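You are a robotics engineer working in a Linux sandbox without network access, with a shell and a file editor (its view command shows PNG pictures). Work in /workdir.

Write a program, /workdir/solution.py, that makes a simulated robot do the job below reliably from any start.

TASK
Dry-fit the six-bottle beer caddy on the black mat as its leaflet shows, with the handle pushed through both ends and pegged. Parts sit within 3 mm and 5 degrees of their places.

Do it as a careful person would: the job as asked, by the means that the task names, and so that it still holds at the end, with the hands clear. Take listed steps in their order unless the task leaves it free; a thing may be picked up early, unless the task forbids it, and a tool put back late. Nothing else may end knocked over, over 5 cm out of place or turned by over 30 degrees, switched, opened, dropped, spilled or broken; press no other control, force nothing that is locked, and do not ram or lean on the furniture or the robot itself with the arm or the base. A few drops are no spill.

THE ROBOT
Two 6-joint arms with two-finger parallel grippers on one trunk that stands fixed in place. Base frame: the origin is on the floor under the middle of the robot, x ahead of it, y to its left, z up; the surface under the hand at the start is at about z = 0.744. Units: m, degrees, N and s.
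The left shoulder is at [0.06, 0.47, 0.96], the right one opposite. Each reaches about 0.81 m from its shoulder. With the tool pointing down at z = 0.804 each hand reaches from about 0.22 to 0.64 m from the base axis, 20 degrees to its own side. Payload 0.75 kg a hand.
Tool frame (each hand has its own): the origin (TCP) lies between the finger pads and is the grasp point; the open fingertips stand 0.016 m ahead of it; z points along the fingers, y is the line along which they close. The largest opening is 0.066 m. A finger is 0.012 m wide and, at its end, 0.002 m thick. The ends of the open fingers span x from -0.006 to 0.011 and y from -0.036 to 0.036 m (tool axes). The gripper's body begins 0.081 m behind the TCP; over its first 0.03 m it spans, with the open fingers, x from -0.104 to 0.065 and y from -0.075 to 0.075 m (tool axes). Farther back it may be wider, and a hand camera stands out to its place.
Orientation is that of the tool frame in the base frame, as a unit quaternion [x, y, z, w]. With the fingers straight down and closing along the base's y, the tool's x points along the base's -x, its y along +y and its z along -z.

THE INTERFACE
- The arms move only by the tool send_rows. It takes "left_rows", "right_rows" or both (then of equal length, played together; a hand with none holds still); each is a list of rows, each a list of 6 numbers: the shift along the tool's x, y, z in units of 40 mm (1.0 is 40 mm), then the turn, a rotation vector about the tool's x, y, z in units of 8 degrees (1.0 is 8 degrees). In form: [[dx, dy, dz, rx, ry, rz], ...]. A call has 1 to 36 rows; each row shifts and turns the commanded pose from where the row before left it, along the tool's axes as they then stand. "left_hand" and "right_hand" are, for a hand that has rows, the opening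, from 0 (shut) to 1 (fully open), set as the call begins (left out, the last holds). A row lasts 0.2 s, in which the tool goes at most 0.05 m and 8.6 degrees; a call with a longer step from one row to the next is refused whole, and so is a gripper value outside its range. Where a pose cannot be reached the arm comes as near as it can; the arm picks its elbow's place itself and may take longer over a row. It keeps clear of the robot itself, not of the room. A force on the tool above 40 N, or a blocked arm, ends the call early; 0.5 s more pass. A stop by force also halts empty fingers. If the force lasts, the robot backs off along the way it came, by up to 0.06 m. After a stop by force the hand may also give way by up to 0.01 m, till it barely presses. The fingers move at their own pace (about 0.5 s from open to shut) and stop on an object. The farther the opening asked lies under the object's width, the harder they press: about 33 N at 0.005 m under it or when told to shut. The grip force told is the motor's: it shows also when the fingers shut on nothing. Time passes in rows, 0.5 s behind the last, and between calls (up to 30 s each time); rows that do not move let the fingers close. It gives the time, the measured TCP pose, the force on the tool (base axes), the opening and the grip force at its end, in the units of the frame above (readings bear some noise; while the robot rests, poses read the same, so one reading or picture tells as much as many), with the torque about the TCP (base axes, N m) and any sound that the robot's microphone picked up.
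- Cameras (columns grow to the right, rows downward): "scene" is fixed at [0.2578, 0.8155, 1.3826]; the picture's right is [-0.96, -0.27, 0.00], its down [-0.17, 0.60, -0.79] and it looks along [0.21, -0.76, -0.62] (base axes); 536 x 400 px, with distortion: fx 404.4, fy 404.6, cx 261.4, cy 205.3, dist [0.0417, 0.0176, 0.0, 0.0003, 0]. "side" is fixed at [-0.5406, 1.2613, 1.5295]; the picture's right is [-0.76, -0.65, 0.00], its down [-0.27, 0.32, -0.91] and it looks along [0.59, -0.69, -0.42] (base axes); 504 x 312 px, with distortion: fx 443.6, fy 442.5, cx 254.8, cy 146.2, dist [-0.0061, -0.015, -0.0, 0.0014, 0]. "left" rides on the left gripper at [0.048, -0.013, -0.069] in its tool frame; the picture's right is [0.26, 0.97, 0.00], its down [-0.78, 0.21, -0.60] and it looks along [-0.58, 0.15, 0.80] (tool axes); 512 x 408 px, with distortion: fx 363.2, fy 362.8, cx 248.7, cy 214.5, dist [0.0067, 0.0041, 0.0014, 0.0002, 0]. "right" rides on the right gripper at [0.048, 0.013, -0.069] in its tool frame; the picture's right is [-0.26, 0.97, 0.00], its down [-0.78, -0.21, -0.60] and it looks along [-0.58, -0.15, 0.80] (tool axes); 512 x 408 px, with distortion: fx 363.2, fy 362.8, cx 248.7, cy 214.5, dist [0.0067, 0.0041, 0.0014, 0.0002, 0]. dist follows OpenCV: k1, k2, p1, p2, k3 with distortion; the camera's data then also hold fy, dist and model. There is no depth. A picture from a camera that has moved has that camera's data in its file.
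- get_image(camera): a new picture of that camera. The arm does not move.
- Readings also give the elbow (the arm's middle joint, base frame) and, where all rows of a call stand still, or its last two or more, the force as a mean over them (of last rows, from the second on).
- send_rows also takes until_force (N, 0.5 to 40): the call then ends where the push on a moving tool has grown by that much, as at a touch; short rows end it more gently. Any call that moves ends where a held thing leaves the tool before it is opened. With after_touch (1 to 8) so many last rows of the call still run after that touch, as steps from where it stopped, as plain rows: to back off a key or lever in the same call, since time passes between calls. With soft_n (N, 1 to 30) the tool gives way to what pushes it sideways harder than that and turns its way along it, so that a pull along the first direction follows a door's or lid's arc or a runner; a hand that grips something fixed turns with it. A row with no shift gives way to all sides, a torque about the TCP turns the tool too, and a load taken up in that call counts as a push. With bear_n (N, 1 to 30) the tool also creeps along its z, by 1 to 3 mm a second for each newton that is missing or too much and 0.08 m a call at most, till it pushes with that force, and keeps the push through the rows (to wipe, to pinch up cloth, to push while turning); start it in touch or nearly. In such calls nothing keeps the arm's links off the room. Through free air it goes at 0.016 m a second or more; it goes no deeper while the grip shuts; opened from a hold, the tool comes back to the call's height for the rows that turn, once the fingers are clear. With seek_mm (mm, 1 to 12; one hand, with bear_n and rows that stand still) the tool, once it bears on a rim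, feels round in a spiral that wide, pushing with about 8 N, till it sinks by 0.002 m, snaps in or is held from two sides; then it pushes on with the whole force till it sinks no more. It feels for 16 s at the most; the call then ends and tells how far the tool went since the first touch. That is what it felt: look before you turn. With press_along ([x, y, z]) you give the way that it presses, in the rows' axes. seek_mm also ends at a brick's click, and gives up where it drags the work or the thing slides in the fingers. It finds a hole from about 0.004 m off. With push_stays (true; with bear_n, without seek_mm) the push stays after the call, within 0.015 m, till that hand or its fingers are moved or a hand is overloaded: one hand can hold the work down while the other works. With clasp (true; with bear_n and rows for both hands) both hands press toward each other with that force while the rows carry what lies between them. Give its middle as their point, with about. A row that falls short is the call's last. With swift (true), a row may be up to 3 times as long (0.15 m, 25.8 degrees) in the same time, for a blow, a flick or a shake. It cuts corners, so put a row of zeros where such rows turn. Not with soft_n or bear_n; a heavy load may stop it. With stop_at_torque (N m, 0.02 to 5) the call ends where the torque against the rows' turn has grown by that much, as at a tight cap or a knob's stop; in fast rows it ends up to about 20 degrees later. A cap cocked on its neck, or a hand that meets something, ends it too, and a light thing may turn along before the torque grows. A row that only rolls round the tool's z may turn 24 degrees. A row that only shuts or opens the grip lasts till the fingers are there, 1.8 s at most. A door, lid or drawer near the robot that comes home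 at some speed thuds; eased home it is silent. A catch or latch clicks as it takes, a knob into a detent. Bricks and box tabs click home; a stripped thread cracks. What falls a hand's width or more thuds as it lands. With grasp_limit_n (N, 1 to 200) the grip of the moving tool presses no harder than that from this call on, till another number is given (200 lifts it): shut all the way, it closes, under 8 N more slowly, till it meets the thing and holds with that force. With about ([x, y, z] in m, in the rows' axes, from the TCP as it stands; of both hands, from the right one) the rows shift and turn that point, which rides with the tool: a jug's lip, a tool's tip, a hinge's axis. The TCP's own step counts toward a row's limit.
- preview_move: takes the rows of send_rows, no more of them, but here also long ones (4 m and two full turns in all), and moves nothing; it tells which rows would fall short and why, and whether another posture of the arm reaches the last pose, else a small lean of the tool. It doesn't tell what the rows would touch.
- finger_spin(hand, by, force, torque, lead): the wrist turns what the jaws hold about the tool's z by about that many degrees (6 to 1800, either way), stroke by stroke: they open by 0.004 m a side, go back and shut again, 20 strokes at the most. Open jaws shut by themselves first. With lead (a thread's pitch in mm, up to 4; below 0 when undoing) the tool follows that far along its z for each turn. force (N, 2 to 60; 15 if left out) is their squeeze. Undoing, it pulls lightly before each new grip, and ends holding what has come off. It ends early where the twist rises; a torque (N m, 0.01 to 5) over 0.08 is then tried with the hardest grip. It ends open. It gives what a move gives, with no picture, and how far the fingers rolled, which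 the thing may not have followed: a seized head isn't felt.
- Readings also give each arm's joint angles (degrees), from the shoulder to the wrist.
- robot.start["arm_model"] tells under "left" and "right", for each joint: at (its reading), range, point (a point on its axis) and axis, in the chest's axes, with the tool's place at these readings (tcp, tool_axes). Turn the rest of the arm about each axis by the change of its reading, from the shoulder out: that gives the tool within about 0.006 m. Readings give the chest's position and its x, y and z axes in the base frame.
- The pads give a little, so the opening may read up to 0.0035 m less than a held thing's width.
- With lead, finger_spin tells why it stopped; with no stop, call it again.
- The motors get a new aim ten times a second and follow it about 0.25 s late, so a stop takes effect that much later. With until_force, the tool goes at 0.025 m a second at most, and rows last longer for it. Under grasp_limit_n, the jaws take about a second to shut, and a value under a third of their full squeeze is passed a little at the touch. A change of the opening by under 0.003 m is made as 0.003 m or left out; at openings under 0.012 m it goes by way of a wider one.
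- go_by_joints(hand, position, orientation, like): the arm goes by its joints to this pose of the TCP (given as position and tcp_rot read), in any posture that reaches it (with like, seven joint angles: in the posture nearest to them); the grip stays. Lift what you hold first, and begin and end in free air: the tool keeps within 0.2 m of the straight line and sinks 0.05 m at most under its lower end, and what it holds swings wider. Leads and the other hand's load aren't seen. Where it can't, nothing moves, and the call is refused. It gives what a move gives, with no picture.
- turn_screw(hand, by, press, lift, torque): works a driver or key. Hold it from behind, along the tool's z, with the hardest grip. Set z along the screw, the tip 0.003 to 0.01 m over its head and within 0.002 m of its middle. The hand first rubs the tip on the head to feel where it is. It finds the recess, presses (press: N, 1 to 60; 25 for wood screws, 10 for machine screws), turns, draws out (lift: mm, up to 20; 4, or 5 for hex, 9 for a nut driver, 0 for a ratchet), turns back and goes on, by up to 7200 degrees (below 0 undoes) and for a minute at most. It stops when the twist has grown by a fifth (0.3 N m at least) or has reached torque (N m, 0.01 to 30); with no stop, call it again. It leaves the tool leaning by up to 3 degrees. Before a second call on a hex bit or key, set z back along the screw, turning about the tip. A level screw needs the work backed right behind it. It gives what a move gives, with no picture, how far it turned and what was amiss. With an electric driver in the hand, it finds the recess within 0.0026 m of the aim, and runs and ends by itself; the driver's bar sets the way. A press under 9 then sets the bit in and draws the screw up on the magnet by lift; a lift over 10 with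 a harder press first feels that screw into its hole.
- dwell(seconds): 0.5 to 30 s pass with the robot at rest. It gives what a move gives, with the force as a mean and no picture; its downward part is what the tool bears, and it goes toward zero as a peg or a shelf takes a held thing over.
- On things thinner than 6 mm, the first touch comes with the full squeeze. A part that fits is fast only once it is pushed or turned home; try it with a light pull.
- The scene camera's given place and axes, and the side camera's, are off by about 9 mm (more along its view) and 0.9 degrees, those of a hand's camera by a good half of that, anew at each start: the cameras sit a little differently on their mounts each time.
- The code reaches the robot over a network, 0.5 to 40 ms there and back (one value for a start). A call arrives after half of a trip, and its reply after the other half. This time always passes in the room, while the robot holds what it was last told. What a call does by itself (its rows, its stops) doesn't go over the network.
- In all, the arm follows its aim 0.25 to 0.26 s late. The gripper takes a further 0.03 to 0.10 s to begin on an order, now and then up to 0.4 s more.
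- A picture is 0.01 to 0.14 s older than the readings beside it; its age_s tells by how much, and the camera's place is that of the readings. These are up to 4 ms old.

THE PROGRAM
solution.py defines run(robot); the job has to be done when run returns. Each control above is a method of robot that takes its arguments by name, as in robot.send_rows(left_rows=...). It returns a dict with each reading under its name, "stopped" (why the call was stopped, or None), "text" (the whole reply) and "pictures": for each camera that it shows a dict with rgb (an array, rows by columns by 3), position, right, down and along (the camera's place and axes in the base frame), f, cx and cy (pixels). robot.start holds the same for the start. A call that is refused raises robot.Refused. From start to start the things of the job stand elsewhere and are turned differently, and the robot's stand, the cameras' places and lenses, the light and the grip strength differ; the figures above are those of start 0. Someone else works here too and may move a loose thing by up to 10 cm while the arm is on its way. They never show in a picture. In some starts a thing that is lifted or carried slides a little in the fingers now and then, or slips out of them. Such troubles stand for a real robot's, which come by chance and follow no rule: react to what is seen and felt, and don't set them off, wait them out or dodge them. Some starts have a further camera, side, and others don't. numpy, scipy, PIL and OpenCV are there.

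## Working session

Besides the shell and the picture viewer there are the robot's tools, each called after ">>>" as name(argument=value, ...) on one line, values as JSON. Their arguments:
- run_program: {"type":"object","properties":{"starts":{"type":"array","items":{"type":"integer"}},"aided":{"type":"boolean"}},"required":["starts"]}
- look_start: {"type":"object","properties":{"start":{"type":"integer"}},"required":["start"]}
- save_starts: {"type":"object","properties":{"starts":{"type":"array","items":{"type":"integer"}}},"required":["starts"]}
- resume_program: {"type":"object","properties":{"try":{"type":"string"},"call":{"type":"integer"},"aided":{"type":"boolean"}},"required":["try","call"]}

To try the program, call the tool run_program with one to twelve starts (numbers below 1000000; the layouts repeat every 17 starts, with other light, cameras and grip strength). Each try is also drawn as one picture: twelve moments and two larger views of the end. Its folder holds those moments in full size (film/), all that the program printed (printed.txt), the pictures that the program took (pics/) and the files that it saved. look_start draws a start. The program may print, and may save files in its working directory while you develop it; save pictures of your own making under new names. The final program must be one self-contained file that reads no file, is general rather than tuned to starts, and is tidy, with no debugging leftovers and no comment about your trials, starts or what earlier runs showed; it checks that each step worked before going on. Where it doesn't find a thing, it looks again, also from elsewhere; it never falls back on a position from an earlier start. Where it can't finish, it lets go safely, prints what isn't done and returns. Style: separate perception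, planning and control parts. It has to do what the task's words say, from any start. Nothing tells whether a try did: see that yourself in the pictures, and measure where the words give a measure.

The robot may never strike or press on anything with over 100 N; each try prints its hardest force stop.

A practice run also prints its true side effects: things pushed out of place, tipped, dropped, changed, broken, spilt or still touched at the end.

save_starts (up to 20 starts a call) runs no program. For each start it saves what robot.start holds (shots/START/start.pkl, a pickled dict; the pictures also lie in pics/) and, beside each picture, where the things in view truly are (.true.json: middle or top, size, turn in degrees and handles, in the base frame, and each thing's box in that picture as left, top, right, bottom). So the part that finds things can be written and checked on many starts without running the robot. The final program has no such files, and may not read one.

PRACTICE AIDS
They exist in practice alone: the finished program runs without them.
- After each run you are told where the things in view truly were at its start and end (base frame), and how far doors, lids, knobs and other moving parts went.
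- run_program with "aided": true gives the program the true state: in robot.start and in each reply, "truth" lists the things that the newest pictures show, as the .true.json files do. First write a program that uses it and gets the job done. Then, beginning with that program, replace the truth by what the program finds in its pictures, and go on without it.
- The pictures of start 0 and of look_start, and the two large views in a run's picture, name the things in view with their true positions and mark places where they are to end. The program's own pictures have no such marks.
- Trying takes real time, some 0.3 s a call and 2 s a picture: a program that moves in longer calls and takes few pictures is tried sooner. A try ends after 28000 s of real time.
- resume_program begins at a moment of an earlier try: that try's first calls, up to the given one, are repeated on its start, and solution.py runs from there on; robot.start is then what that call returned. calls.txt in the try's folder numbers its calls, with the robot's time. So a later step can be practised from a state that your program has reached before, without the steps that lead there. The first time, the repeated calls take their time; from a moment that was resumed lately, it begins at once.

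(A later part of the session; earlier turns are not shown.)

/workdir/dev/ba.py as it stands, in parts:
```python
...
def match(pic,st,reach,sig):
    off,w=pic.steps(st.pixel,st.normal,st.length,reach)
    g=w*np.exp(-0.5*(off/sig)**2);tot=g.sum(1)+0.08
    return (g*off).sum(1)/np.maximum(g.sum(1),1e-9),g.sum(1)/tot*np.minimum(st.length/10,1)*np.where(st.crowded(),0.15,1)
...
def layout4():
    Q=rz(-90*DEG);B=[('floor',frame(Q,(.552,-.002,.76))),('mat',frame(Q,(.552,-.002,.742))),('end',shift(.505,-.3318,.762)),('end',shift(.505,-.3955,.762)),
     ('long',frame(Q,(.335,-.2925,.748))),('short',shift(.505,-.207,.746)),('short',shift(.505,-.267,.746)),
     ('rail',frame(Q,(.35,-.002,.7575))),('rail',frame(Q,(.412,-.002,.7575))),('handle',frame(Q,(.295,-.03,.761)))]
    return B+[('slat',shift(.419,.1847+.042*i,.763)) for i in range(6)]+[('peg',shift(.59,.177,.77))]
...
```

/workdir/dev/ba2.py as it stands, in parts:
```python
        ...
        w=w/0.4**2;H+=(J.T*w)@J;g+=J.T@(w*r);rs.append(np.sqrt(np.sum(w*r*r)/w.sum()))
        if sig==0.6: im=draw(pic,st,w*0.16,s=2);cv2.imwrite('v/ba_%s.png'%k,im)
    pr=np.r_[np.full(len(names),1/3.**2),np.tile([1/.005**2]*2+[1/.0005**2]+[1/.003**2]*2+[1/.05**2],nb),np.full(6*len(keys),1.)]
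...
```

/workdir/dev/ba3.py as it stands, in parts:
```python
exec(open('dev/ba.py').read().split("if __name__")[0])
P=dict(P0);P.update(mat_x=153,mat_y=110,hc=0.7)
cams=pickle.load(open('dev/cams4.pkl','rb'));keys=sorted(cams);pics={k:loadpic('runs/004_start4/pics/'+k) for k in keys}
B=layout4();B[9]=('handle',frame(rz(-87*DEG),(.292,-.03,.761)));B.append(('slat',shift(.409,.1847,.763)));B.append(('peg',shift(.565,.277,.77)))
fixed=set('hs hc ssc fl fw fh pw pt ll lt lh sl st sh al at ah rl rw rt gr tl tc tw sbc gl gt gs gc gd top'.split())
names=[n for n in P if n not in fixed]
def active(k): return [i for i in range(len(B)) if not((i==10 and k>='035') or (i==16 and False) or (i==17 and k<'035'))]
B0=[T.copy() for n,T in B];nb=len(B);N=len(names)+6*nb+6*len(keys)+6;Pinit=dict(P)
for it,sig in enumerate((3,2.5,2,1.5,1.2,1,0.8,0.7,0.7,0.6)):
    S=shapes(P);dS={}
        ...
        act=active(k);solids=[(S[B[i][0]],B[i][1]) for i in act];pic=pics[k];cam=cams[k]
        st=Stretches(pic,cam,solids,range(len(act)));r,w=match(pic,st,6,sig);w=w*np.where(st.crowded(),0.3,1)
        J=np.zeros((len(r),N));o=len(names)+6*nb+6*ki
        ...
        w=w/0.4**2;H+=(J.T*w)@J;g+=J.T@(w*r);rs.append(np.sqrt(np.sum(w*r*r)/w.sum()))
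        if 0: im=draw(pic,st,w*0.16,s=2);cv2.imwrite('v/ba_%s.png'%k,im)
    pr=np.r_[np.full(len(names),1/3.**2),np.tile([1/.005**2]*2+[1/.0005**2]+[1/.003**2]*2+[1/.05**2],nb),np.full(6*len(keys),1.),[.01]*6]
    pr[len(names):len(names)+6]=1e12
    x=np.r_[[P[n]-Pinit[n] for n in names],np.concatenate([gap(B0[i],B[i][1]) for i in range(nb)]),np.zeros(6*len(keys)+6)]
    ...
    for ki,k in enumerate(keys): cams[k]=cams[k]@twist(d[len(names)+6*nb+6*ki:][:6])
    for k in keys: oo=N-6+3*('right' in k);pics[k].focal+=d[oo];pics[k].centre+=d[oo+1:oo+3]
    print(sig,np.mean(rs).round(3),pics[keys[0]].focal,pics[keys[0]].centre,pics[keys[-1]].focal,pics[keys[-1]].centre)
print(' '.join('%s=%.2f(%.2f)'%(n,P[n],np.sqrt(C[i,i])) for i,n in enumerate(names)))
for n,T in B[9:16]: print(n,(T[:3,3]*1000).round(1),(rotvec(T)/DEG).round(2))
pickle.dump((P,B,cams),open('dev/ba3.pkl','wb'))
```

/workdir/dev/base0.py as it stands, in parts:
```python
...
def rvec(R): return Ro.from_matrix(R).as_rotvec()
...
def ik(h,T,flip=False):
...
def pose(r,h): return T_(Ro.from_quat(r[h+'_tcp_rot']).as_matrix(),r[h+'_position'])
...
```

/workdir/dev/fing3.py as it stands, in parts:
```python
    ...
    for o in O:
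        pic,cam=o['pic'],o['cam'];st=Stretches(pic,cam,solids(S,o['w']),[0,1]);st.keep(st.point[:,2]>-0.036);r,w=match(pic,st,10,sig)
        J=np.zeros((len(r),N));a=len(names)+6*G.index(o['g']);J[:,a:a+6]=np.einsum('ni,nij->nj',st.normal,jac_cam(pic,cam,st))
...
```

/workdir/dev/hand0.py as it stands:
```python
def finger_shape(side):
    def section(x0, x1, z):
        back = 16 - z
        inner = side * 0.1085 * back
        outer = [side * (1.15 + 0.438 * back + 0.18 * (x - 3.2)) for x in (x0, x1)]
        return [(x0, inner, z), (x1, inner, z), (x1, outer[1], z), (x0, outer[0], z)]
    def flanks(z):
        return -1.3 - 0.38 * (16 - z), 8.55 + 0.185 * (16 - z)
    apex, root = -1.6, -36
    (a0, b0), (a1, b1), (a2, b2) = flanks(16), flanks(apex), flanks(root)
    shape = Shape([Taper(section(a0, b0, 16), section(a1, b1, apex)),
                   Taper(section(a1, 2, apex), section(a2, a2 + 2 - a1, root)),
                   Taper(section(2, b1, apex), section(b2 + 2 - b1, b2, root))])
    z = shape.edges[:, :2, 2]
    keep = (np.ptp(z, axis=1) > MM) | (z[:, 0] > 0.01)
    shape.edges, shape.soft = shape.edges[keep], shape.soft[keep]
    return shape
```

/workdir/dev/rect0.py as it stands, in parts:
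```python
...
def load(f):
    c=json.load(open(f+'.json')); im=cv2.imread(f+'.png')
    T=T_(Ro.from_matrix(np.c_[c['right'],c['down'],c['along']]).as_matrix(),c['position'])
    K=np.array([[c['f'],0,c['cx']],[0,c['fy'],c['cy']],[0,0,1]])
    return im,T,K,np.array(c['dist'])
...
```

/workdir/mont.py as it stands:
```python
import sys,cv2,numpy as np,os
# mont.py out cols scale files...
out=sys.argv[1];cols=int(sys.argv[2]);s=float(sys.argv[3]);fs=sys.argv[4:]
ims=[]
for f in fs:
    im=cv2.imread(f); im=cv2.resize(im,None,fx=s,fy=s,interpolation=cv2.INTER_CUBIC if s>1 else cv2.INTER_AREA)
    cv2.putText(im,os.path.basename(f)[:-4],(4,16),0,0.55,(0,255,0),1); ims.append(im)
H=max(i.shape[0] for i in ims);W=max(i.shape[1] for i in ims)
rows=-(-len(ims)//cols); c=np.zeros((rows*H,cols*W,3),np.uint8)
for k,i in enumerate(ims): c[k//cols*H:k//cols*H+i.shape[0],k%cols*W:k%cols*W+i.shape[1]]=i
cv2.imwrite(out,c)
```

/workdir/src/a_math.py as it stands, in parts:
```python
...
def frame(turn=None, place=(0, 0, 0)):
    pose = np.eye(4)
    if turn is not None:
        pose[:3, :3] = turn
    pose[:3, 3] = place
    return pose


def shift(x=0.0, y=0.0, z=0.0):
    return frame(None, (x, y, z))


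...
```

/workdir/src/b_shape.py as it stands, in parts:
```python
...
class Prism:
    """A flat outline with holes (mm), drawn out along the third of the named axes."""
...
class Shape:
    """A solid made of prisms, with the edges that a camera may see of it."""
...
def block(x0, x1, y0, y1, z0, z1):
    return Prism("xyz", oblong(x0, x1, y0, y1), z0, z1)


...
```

```bash
cd /workdir && cat > dev/an5.py <<'EOF'
exec(open('dev/base0.py').read())
np.set_printoptions(precision=2,suppress=True,linewidth=170)
L=pickle.load(open('runs/006_start4/log.pkl','rb'))[1:]
p0=L[0][2][:3,3]
for i,e in enumerate(L):
    T=pose(e[3],'right');q=np.degrees(ik('right',T)-ik('right',e[2]))
    if i<62 or i>98 or i%2: print('%3d %5.1f'%(i,e[3]['clock']),' '.join('%5.1f'%x for x in np.r_[1000*(e[2][:3,3]-p0),1000*(T[:3,3]-p0)]),'|',' '.join('%5.2f'%x for x in np.degrees(rvec(T[:3,:3]@e[2][:3,:3].T))),'|',' '.join('%5.2f'%x for x in q))
EOF
python dev/an5.py
```

```text
  0   2.9   0.0   0.0   0.0  -3.8  -1.3   1.2 | -0.08  0.45 -0.14 |  0.13 -0.59  0.63  0.28  0.40  0.07
  1   3.6   0.0   0.0   0.0  -3.7  -1.2   1.2 | -0.08  0.45 -0.14 |  0.13 -0.56  0.57  0.28  0.42  0.06
  2   4.3   0.0   0.0   0.0  -3.6  -1.1   1.3 | -0.08  0.45 -0.14 |  0.13 -0.53  0.51  0.29  0.45  0.04
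  3   5.0   0.0   0.0   0.0  -3.5  -1.0   1.3 |  0.03  0.45 -0.11 |  0.10 -0.56  0.56  0.37  0.33  0.01
  4   5.7   0.0   0.0   0.0  -3.4  -1.0   1.4 |  0.03  0.45 -0.11 |  0.09 -0.55  0.52  0.38  0.36 -0.01
  5   6.4   0.0   0.0   0.0  -3.3  -0.9   1.4 |  0.03  0.45 -0.11 |  0.09 -0.52  0.46  0.39  0.38 -0.02
  6   7.1   0.0   0.0   0.0  -3.3  -0.9   1.5 |  0.03  0.45 -0.11 |  0.09 -0.52  0.45  0.39  0.39 -0.03
  7   7.8   0.0   0.0   0.0  -2.8  -0.8   1.2 |  0.03  0.45 -0.11 |  0.06 -0.41  0.33  0.40  0.39 -0.07
  8   8.5   0.0   0.0   0.0  -2.7  -0.7   1.2 |  0.03  0.34 -0.11 |  0.08 -0.43  0.39  0.28  0.30  0.03
  9  10.1   0.0   0.0   0.0  -2.6  -0.6   1.2 |  0.03  0.34 -0.11 |  0.08 -0.40  0.33  0.29  0.32  0.02
 10  11.6   0.0   0.0   0.0  -2.5  -0.6   1.2 |  0.03  0.34 -0.11 |  0.08 -0.38  0.31  0.29  0.32  0.00
 11  13.1   0.0   0.0   0.0  -2.4  -0.5   1.2 |  0.03  0.34 -0.11 |  0.08 -0.35  0.25  0.30  0.35 -0.01
 12  14.6   0.0   0.0   0.0  -2.3  -0.4   1.2 |  0.03  0.34 -0.11 |  0.08 -0.32  0.20  0.30  0.37 -0.02
 13  15.2   0.0   0.0  -2.0  -2.1   0.1   1.6 |  0.17  0.20 -0.19 |  0.11 -0.41 -0.06  0.30  0.55  0.03
 14  16.0   0.0   0.0  -4.0  -1.4   0.6   1.1 |  0.28 -0.02 -0.16 |  0.12 -0.44 -0.23  0.22  0.52  0.04
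 15  16.7   0.0   0.0  -6.0  -1.3   1.0  -0.2 |  0.39 -0.02 -0.13 |  0.11 -0.45 -0.34  0.33  0.54 -0.04
 16  17.4   0.0   0.0  -8.0  -0.7   1.3  -2.9 |  0.50 -0.02 -0.10 |  0.06 -0.35 -0.38  0.41  0.37 -0.08
 17  18.1   0.0   0.0 -10.0  -0.3   1.8  -4.8 |  0.50 -0.02 -0.10 |  0.07 -0.22 -0.63  0.44  0.47 -0.13
 18  18.8   0.0   0.0 -12.0  -0.6   1.7  -6.3 |  0.50 -0.02 -0.10 |  0.08 -0.31 -0.57  0.44  0.51 -0.13
 19  19.5   0.0   0.0 -14.0  -0.2   2.0  -8.5 |  0.47 -0.13  0.01 |  0.09 -0.26 -0.59  0.35  0.39 -0.17
 20  20.2   0.0   0.0 -16.0  -0.3   1.8 -11.1 |  0.39 -0.02 -0.13 |  0.10 -0.16 -0.67  0.36  0.56 -0.09
 21  20.9   0.0   0.0 -18.0  -0.2   1.7 -12.3 |  0.39 -0.13 -0.13 |  0.11 -0.25 -0.64  0.26  0.55 -0.05
 22  21.6   0.0   0.0 -20.0  -0.3   1.7 -13.5 |  0.39 -0.13 -0.13 |  0.11 -0.31 -0.69  0.29  0.66 -0.10
 23  22.3   0.0   0.0 -22.0  -0.6   1.5 -15.9 |  0.39 -0.13 -0.13 |  0.12 -0.37 -0.50  0.26  0.55 -0.04
 24  23.0   0.0   0.0 -24.0  -0.3   1.7 -17.7 |  0.50 -0.13 -0.10 |  0.08 -0.37 -0.55  0.36  0.48 -0.11
 25  23.7   0.0   0.0 -26.0  -0.1   2.0 -19.8 |  0.50 -0.13 -0.10 |  0.09 -0.30 -0.66  0.37  0.51 -0.13
 26  24.4   0.0   0.0 -28.0   0.0   2.3 -23.4 |  0.53 -0.13 -0.21 |  0.12 -0.14 -0.62  0.29  0.37  0.12
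 27  25.1   0.0   0.0 -30.0  -0.4   1.6 -25.4 |  0.39 -0.02 -0.13 |  0.09 -0.23 -0.50  0.35  0.46 -0.07
 28  25.8   0.0   0.0 -32.0  -0.9   1.2 -28.2 |  0.39 -0.02 -0.13 |  0.10 -0.32 -0.18  0.28  0.26  0.05
 29  26.5   0.0   0.0 -34.0  -0.6   1.1 -29.7 |  0.39 -0.02 -0.13 |  0.06 -0.33 -0.27  0.33  0.33 -0.03
 30  27.2   0.0   0.0 -36.0  -0.2   1.5 -31.4 |  0.39 -0.13 -0.13 |  0.09 -0.27 -0.40  0.23  0.34  0.02
 31  27.9   0.0   0.0 -38.0   0.2   1.6 -33.3 |  0.50 -0.13 -0.10 |  0.04 -0.26 -0.43  0.33  0.25 -0.06
 32  28.6   0.0   0.0 -40.0   0.3   1.9 -35.0 |  0.39 -0.13 -0.13 |  0.08 -0.17 -0.66  0.28  0.48 -0.07
 33  29.3   0.0   0.0 -38.0  -0.2   1.3 -35.8 |  0.39 -0.02 -0.13 |  0.05 -0.12 -0.22  0.26  0.09  0.08
 34  30.0   0.0   0.0 -36.0  -0.5   0.7 -36.4 |  0.17  0.09 -0.19 |  0.06  0.06 -0.06  0.11  0.03  0.24
 35  30.7   0.0   0.0 -34.0  -0.9  -0.1 -36.5 | -0.08  0.34 -0.14 |  0.02  0.19  0.04  0.18  0.11  0.08
 36  31.4   0.0   0.0 -32.0  -1.3  -0.5 -36.6 | -0.19  0.45 -0.17 |  0.02  0.29  0.24  0.12 -0.01  0.19
 37  32.1   0.0   0.0 -30.0  -1.3  -0.2 -34.5 | -0.30  0.45 -0.20 |  0.08  0.39  0.06  0.06  0.19  0.21
 38  32.8   0.0   0.0 -28.0  -1.4  -0.3 -34.5 | -0.30  0.45 -0.20 |  0.08  0.47  0.30 -0.04 -0.11  0.39
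 39  33.5   0.0   0.0 -26.0  -2.2  -1.0 -34.8 | -0.52  0.82 -0.26 |  0.06  0.62  0.37  0.11  0.07  0.30
 40  34.2   0.0   0.0 -24.0  -1.2  -0.1 -31.3 | -0.41  0.68 -0.23 |  0.06  0.70 -0.02  0.14  0.18  0.20
 41  34.9   0.0   0.0 -22.0  -1.6  -0.5 -31.0 | -0.52  0.82 -0.26 |  0.05  0.78  0.13  0.14  0.14  0.25
 42  35.6   0.0   0.0 -20.0  -1.4  -0.5 -29.7 | -0.55  0.93 -0.15 |  0.00  0.87  0.07  0.27  0.13  0.03
 43  36.3   0.0   0.0 -18.0  -1.6  -0.7 -29.6 | -0.69  1.04 -0.07 | -0.00  0.99  0.20  0.26  0.03 -0.01
 44  37.0   0.0   0.0 -16.0  -2.2  -0.9 -29.6 | -0.92  1.04 -0.13 |  0.09  1.09  0.42 -0.01 -0.04  0.27
 45  37.7   0.0   0.0 -14.0  -2.1  -1.2 -28.4 | -1.03  1.18 -0.16 |  0.06  1.20  0.33  0.06  0.10  0.18
 46  38.4   0.0   0.0 -12.0  -2.0  -1.2 -27.3 | -1.03  1.29 -0.16 |  0.02  1.30  0.31  0.16  0.08  0.12
 47  39.1   0.0   0.0 -10.0  -2.5  -1.5 -26.5 | -1.14  1.29 -0.19 |  0.07  1.29  0.56  0.00 -0.03  0.30
 48  39.8   0.0   0.0  -8.0  -1.5  -0.8 -23.6 | -0.91  1.18 -0.13 |  0.01  1.33  0.35  0.11 -0.14  0.19
 49  40.5   0.0   0.0  -6.0  -1.6  -0.8 -21.9 | -1.00  1.29 -0.27 |  0.03  1.43  0.19  0.13  0.10  0.26
 50  41.2   0.0   0.0  -4.0  -1.6  -1.2 -21.1 | -1.11  1.29 -0.30 |  0.03  1.48  0.34  0.00  0.00  0.37
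 51  41.9   0.0   0.0  -2.0  -0.8   0.0 -17.7 | -0.91  1.18 -0.13 |  0.02  1.53  0.02  0.14 -0.02  0.14
 52  42.6   0.0   0.0   0.0  -1.3  -0.6 -17.1 | -1.14  1.29 -0.19 |  0.04  1.57  0.17  0.03  0.05  0.23
 53  43.3   1.0   0.0   0.0  -1.3  -0.3 -16.0 | -1.06  1.29 -0.05 |  0.11  1.33  0.37  0.12  0.00  0.15
 54  44.0   2.0   0.0   0.0  -0.6  -0.8 -15.2 | -1.06  1.29 -0.05 |  0.09  1.17  0.50  0.13  0.03  0.12
 55  44.8   3.0   0.0   0.0   1.7   0.6  -9.9 | -0.58  0.93 -0.04 |  0.07  0.98 -0.08  0.26  0.19 -0.01
 56  45.5   4.0   0.0   0.0   1.8   0.7  -9.6 | -0.58  0.82 -0.04 |  0.18  0.79  0.22  0.10  0.06  0.20
 57  46.1   5.0   0.0   0.0   1.9   0.7  -9.4 | -0.58  0.82 -0.04 |  0.25  0.64  0.45  0.05  0.02  0.31
 58  46.9   6.0   0.0   0.0   3.0   0.8  -7.9 | -0.55  0.68 -0.15 |  0.29  0.56  0.33 -0.07  0.15  0.45
 59  47.6   7.0   0.0   0.0   4.4   1.0  -5.6 | -0.22  0.45 -0.06 |  0.24  0.28  0.45  0.01 -0.12  0.39
 60  48.3   8.0   0.0   0.0   6.3   0.9  -2.7 | -0.08  0.34 -0.14 |  0.16  0.20  0.06  0.10  0.14  0.26
 61  49.0   9.0   0.0   0.0   7.1   0.3  -2.5 | -0.08  0.34 -0.14 |  0.13  0.06  0.26  0.10  0.07  0.26
 63  50.4  11.0   0.0   0.0   9.1   1.3   0.5 |  0.14  0.09 -0.08 |  0.21 -0.13  0.10  0.08  0.10  0.27
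 65  51.8  11.0   0.0   0.0  10.0   0.9   1.0 |  0.14  0.09 -0.08 |  0.10 -0.06 -0.11  0.14  0.20  0.10
 67  53.2   9.0   0.0   0.0   9.4   0.3  -0.8 |  0.20  0.34 -0.30 | -0.09  0.28 -0.45  0.40  0.31  0.02
 69  54.6   7.0   0.0   0.0   8.7  -0.2  -2.2 | -0.02  0.45 -0.36 | -0.20  0.64 -0.84  0.39  0.54 -0.13
 71  56.0   5.0   0.0   0.0   6.4  -1.4  -7.4 | -0.35  0.82 -0.45 | -0.27  0.94 -0.48  0.37  0.38 -0.04
 73  57.4   3.0   0.0   0.0   4.5  -0.3  -8.7 | -0.49  0.82 -0.37 | -0.17  1.23 -0.73  0.27  0.45 -0.03
 75  58.8   1.0   0.0   0.0   2.4  -0.7 -12.1 | -0.63  1.04 -0.29 | -0.22  1.44 -0.49  0.34  0.22 -0.10
 77  60.2   0.0   1.0   0.0   1.0  -0.6 -12.8 | -0.63  1.04 -0.29 | -0.26  1.26 -0.05  0.29 -0.04 -0.02
 79  61.6   0.0   3.0   0.0  -0.5   0.9 -12.4 | -0.77  1.04 -0.21 | -0.16  0.97  0.38  0.17 -0.06  0.04
 81  63.0   0.0   5.0   0.0   0.0   2.8  -9.3 | -0.55  0.93 -0.15 | -0.24  0.73  0.24  0.34  0.02 -0.19
 83  64.4   0.0   7.0   0.0   0.5   4.4  -5.7 | -0.30  0.57 -0.20 | -0.28  0.33  0.35  0.22 -0.10 -0.09
 85  65.8   0.0   9.0   0.0   0.8   7.4  -0.9 |  0.09  0.34 -0.33 | -0.25  0.10 -0.11  0.34  0.19 -0.05
 87  67.2   0.0  11.0   0.0   0.0   8.8  -0.1 |  0.09  0.20 -0.33 | -0.20 -0.22  0.34  0.17  0.01  0.12
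 89  68.6   0.0  11.0   0.0   0.5   9.9   0.1 |  0.09  0.20 -0.33 | -0.15  0.03 -0.14  0.20  0.23  0.06
 91  70.0   0.0   9.0   0.0   0.5   9.8  -0.7 |  0.06  0.34 -0.22 | -0.04  0.42 -0.71  0.36  0.50 -0.09
 93  71.4   0.0   7.0   0.0  -0.8   8.5  -4.7 | -0.19  0.45 -0.17 |  0.14  0.64 -0.35  0.14  0.26  0.21
 95  72.8   0.0   5.0   0.0  -0.8   6.1  -8.1 | -0.41  0.82 -0.23 |  0.08  0.98 -0.42  0.28  0.38  0.13
 97  74.2   0.0   3.0   0.0  -0.6   4.8  -9.9 | -0.41  0.82 -0.23 |  0.12  1.21 -0.45  0.22  0.22  0.26
 99  75.6   0.0   1.0   0.0  -1.4   3.3 -12.6 | -0.66  1.04 -0.18 |  0.23  1.48 -0.46  0.20  0.31  0.28
100  76.3   0.0   0.0   0.0  -1.3   2.5 -12.8 | -0.63  1.04 -0.29 |  0.24  1.55 -0.54  0.18  0.35  0.41
101  78.0   0.0   0.0 -10.0  -0.2   1.9 -17.1 | -0.33  0.82 -0.09 |  0.06  1.10 -0.80  0.46  0.50 -0.17
102  79.8   0.0   0.0 -20.0  -0.6   1.3 -23.1 | -0.22  0.45 -0.06 |  0.10  0.55 -0.51  0.25  0.45 -0.09
103  81.5   0.0   0.0 -30.0  -0.5   1.2 -27.5 |  0.31  0.20 -0.27 |  0.05 -0.04 -0.50  0.44  0.51 -0.00
104  83.2   0.0   0.0 -40.0  -0.3   1.2 -35.4 |  0.31 -0.02 -0.27 |  0.09 -0.22 -0.51  0.27  0.58  0.05
105  84.9   0.0   0.0 -50.0   0.3   2.0 -43.4 |  0.28 -0.02 -0.16 |  0.09 -0.19 -0.98  0.45  0.94 -0.32
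106  86.6   0.0   0.0 -60.0  -0.3   1.4 -53.5 |  0.42 -0.13 -0.24 |  0.10 -0.46 -0.44  0.31  0.57 -0.01
```

```bash
cd /workdir
cat > dev/bafix.py <<'EOF'
s=open('dev/ba3.py').read()
extra='''
FX=dict(c1=330,c2=350,c3=488,c4=508,ct=762,cw=6.8,cy0=169,cy1=411,px0=286,px1=615,py0=163,py1=417,bx0=580,bx1=612,by0=187,by1=293,bt=766,
 qx0=280,qx1=434,qy=138,be0=76,be1=86,bex0=285,bex1=428,rx0=285,rx1=617,ry0_=-416,ry1_=-167,kx0=448,kx1=562,kt=761,k0=-188,k1=-414,cl0=60,cl1=80,clw=18,clt=766)
P.update(FX);shapes0=shapes
def shapes(p):
    S=shapes0(p)
    class O: pass
    o=O();o.__dict__.update(p);ys=[184.7+42.1*i for i in range(6)]
    e=[o.cy0]+[y+s*o.cw for y in ys for s in(-1,1)]+[o.cy1]
    comb=[(e[0],744),(e[-1],744)]+[q for k in range(12,-1,-2) for q in ([(e[k+1],750)] if k<12 else [])+[(e[k+1],o.ct),(e[k],o.ct)]+([(e[k],750)] if k else [])]
    S['fx']=Shape([block(o.px0,o.px1,o.py0,o.py1,740,744),Prism('yzx',comb,o.c1,o.c2),Prism('yzx',comb,o.c3,o.c4),block(o.bx0,o.bx1,o.by0,o.by1,744,o.bt),
      block(o.qx0,o.qx1,-2-o.qy,-2+o.qy,740,744),block(o.bex0,o.bex1,-2+o.be0,-2+o.be1,744,752),block(o.bex0,o.bex1,-2-o.be1,-2-o.be0,744,752),block(o.rx0,o.rx1,o.ry0_,o.ry1_,740,744),
      *[block(o.kx0,o.kx1,a,b,744,o.kt) for a,b in ((-203.3,o.k0),(-263.3,-210.7),(-325,-270.7),(-388.8,-338.6),(o.k1,-402.2))],
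      *[block(335+t*3.7 if t>0 else 335-o.clw,335+o.clw if t>0 else 335-3.7,-292.5+min(s*o.cl0,s*o.cl1),-292.5+max(s*o.cl0,s*o.cl1),744,o.clt) for s in(1,-1) for t in(1,-1)]])
    return S
B.append(('fx',np.eye(4)))
'''
s=s.replace("fixed=set(",extra+"fixed=set(").replace("names=[n for n in P if n not in fixed]","names=list(FX)").replace("P=dict(P0);P.update(mat_x=153,mat_y=110,hc=0.7)","P,BB,cams=pickle.load(open('dev/ba3.pkl','rb'))").replace("cams=pickle.load(open('dev/cams4.pkl','rb'));","")
s=s.replace("B=layout4();B[9]=('handle',frame(rz(-87*DEG),(.292,-.03,.761)));B.append(('slat',shift(.409,.1847,.763)));B.append(('peg',shift(.565,.277,.77)))","B=BB\nfor k in keys:\n    if 'left' in k: pics[k].focal+=4.1;pics[k].centre+=[1.4,1.9]")
s=s.replace("(3,2.5,2,1.5,1.2,1,0.8,0.7,0.7,0.6)","(4,3,3,2.5,2,1.5,1.2,1,0.6)").replace("pr[len(names):len(names)+6]=1e12","pr[len(names):len(names)+6*nb]=1e12;pr[len(names)+6*nb:]*=1e8").replace("match(pic,st,6,sig)","match(pic,st,10,sig)").replace("if 0: im","if sig==0.6: im").replace("'dev/ba3.pkl','wb'","'dev/bafix.pkl','wb'").replace("B[9:16]","B[:0]").replace("print(sig,","0 and print(sig,").replace("1/3.**2","1/6.**2")
exec(s)
EOF
time python dev/bafix.py; python mont.py v/a.png 3 0.6 v/ba_{025,035,040,048,051,054,045,061,076}_*.png
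```

```text
c1=328.49(0.03) c2=348.59(0.04) c3=488.84(0.03) c4=508.85(0.02) ct=759.38(0.05) cw=5.96(0.03) cy0=169.39(0.03) cy1=410.85(6.00) px0=284.17(0.03) px1=613.63(0.08) py0=163.42(0.01) py1=419.70(0.35) bx0=577.63(0.04) bx1=614.93(0.08) by0=186.67(0.04) by1=293.78(0.14) bt=765.06(0.07) qx0=279.35(0.05) qx1=432.89(0.03) qy=140.13(0.02) be0=75.32(0.03) be1=84.82(0.04) bex0=280.96(0.11) bex1=429.76(0.11) rx0=285.68(0.03) rx1=620.16(0.08) ry0_=-417.74(0.04) ry1_=-166.90(0.03) kx0=450.85(0.04) kx1=561.25(0.08) kt=761.61(0.03) k0=-184.90(0.04) k1=-415.37(0.06) cl0=59.51(0.04) cl1=80.22(0.05) clw=15.32(0.03) clt=768.15(0.04)
real	1m26.747s
user	1m28.243s
sys	0m4.006s
```

View /workdir/v/a.png

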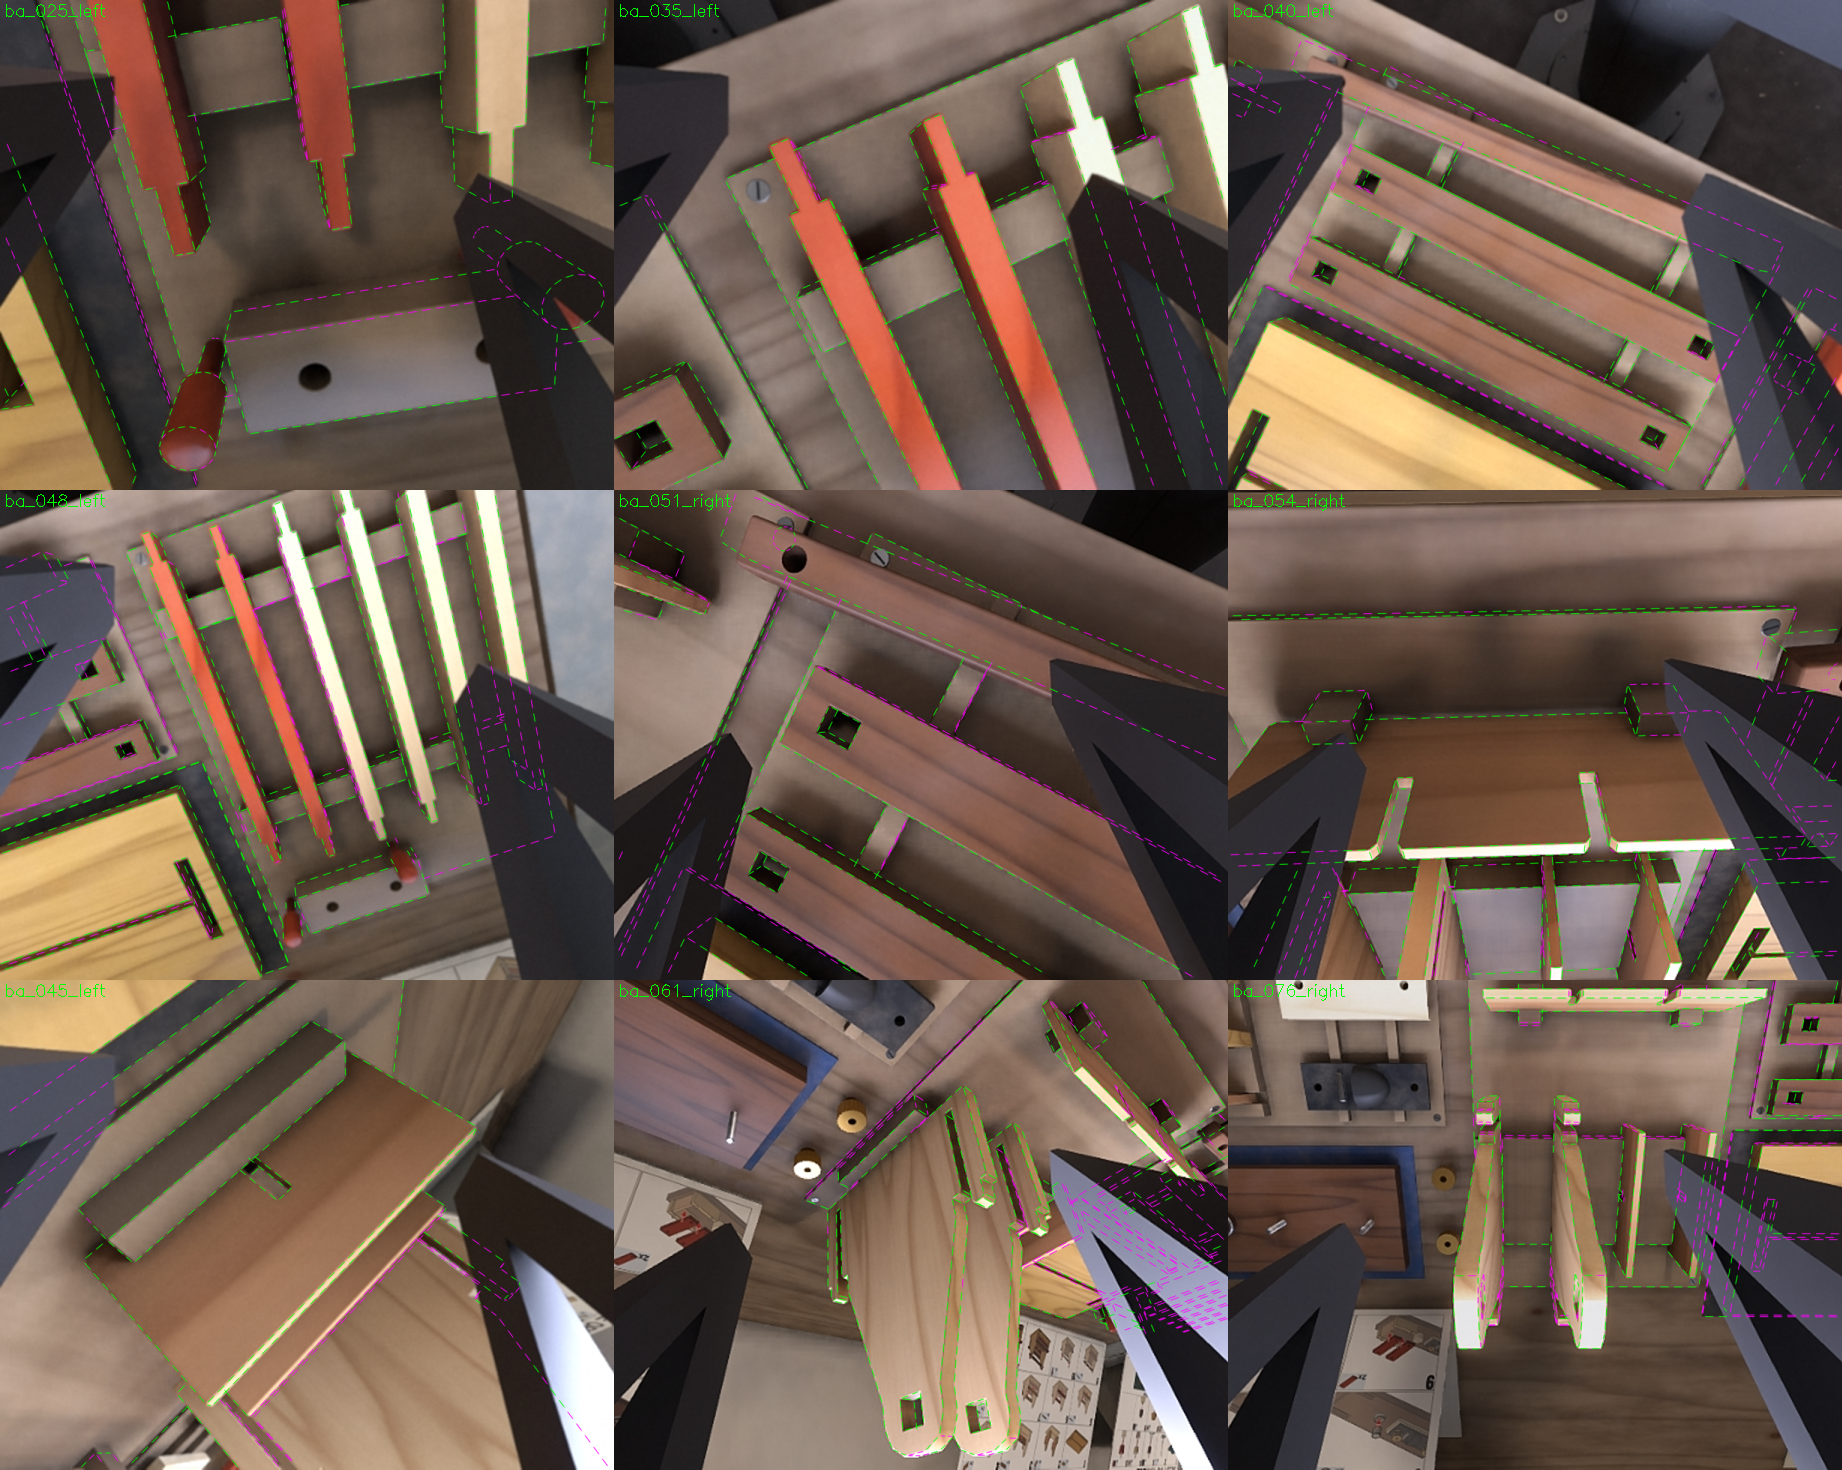

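```bash
cd /workdir && ls -la . src dev
```

```text
.:
total 60
drwxr-xr-x  9 agent agent 4096 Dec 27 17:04 .
drwxr-xr-x 22 root  root  4096 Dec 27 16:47 ..
drwxr-xr-x  2 agent agent 4096 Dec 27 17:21 dev
-rw-r--r--  1 agent agent  267 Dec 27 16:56 grid.py
-rw-r--r--  1 agent agent  595 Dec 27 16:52 mont.py
drwxr-xr-x  2 agent agent 4096 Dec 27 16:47 pics
drwxr-xr-x  7 agent agent 4096 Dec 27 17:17 runs
drwxr-xr-x 19 agent agent 4096 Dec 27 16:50 shots
-rw-r--r--  1 agent agent 4860 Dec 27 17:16 solution.py
drwxr-xr-x  2 agent agent 4096 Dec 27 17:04 src
drwxr-xr-x  3 agent agent 4096 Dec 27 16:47 start0
-rw-r--r--  1 agent agent  263 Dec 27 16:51 up.py
drwxr-xr-x  2 agent agent 4096 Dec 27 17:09 v

dev:
total 188
drwxr-xr-x 2 agent agent  4096 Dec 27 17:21 .
drwxr-xr-x 9 agent agent  4096 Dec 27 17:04 ..
-rw-r--r-- 1 agent agent   693 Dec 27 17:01 an2.py
-rw-r--r-- 1 agent agent   481 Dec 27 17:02 an2b.py
-rw-r--r-- 1 agent agent  2486 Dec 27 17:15 an3.py
-rw-r--r-- 1 agent agent   474 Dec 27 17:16 an4.py
-rw-r--r-- 1 agent agent   512 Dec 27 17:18 an5.py
-rw-r--r-- 1 agent agent  3856 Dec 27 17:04 ba.py
-rw-r--r-- 1 agent agent  8702 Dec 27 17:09 ba2.pkl
-rw-r--r-- 1 agent agent  2850 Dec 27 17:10 ba2.py
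-rw-r--r-- 1 agent agent  8658 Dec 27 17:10 ba2_1.0.pkl
-rw-r--r-- 1 agent agent  8658 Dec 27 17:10 ba2_1.8.pkl
-rw-r--r-- 1 agent agent   404 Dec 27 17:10 ba2g.py
-rw-r--r-- 1 agent agent  8658 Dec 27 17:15 ba3.pkl
-rw-r--r-- 1 agent agent  3158 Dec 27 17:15 ba3.py
-rw-r--r-- 1 agent agent 10212 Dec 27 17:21 bafix.pkl
-rw-r--r-- 1 agent agent  2361 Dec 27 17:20 bafix.py
-rw-r--r-- 1 agent agent  4205 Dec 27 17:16 base0.py
-rw-r--r-- 1 agent agent  4066 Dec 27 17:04 cams4.pkl
-rw-r--r-- 1 agent agent  1795 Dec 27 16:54 ex1.py
-rw-r--r-- 1 agent agent  1353 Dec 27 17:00 ex2.py
-rw-r--r-- 1 agent agent   655 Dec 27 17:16 ex3.py
-rw-r--r-- 1 agent agent  1418 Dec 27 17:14 fcams.pkl
-rw-r--r-- 1 agent agent  2139 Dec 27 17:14 fcams2.pkl
-rw-r--r-- 1 agent agent  1868 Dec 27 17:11 fing.py
-rw-r--r-- 1 agent agent  2807 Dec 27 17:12 fing2.py
-rw-r--r-- 1 agent agent  2675 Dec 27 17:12 fing3.py
-rw-r--r-- 1 agent agent  2870 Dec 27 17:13 fing4.py
-rw-r--r-- 1 agent agent  3247 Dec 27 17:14 fing5.py
-rw-r--r-- 1 agent agent  1379 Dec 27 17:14 fing6.py
-rw-r--r-- 1 agent agent   592 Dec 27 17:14 fpar.pkl
-rw-r--r-- 1 agent agent   863 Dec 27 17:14 hand0.py
-rw-r--r-- 1 agent agent  2180 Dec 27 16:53 kin.py
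-rw-r--r-- 1 agent agent  2438 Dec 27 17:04 params.py
-rw-r--r-- 1 agent agent  1764 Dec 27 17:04 rect.py
-rw-r--r-- 1 agent agent  1818 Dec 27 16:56 rect0.py

src:
total 32
drwxr-xr-x 2 agent agent 4096 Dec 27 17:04 .
drwxr-xr-x 9 agent agent 4096 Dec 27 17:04 ..
-rw-r--r-- 1 agent agent 2271 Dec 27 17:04 a_math.py
-rw-r--r-- 1 agent agent 7164 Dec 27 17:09 b_shape.py
-rw-r--r-- 1 agent agent 9168 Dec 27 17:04 c_view.py
```

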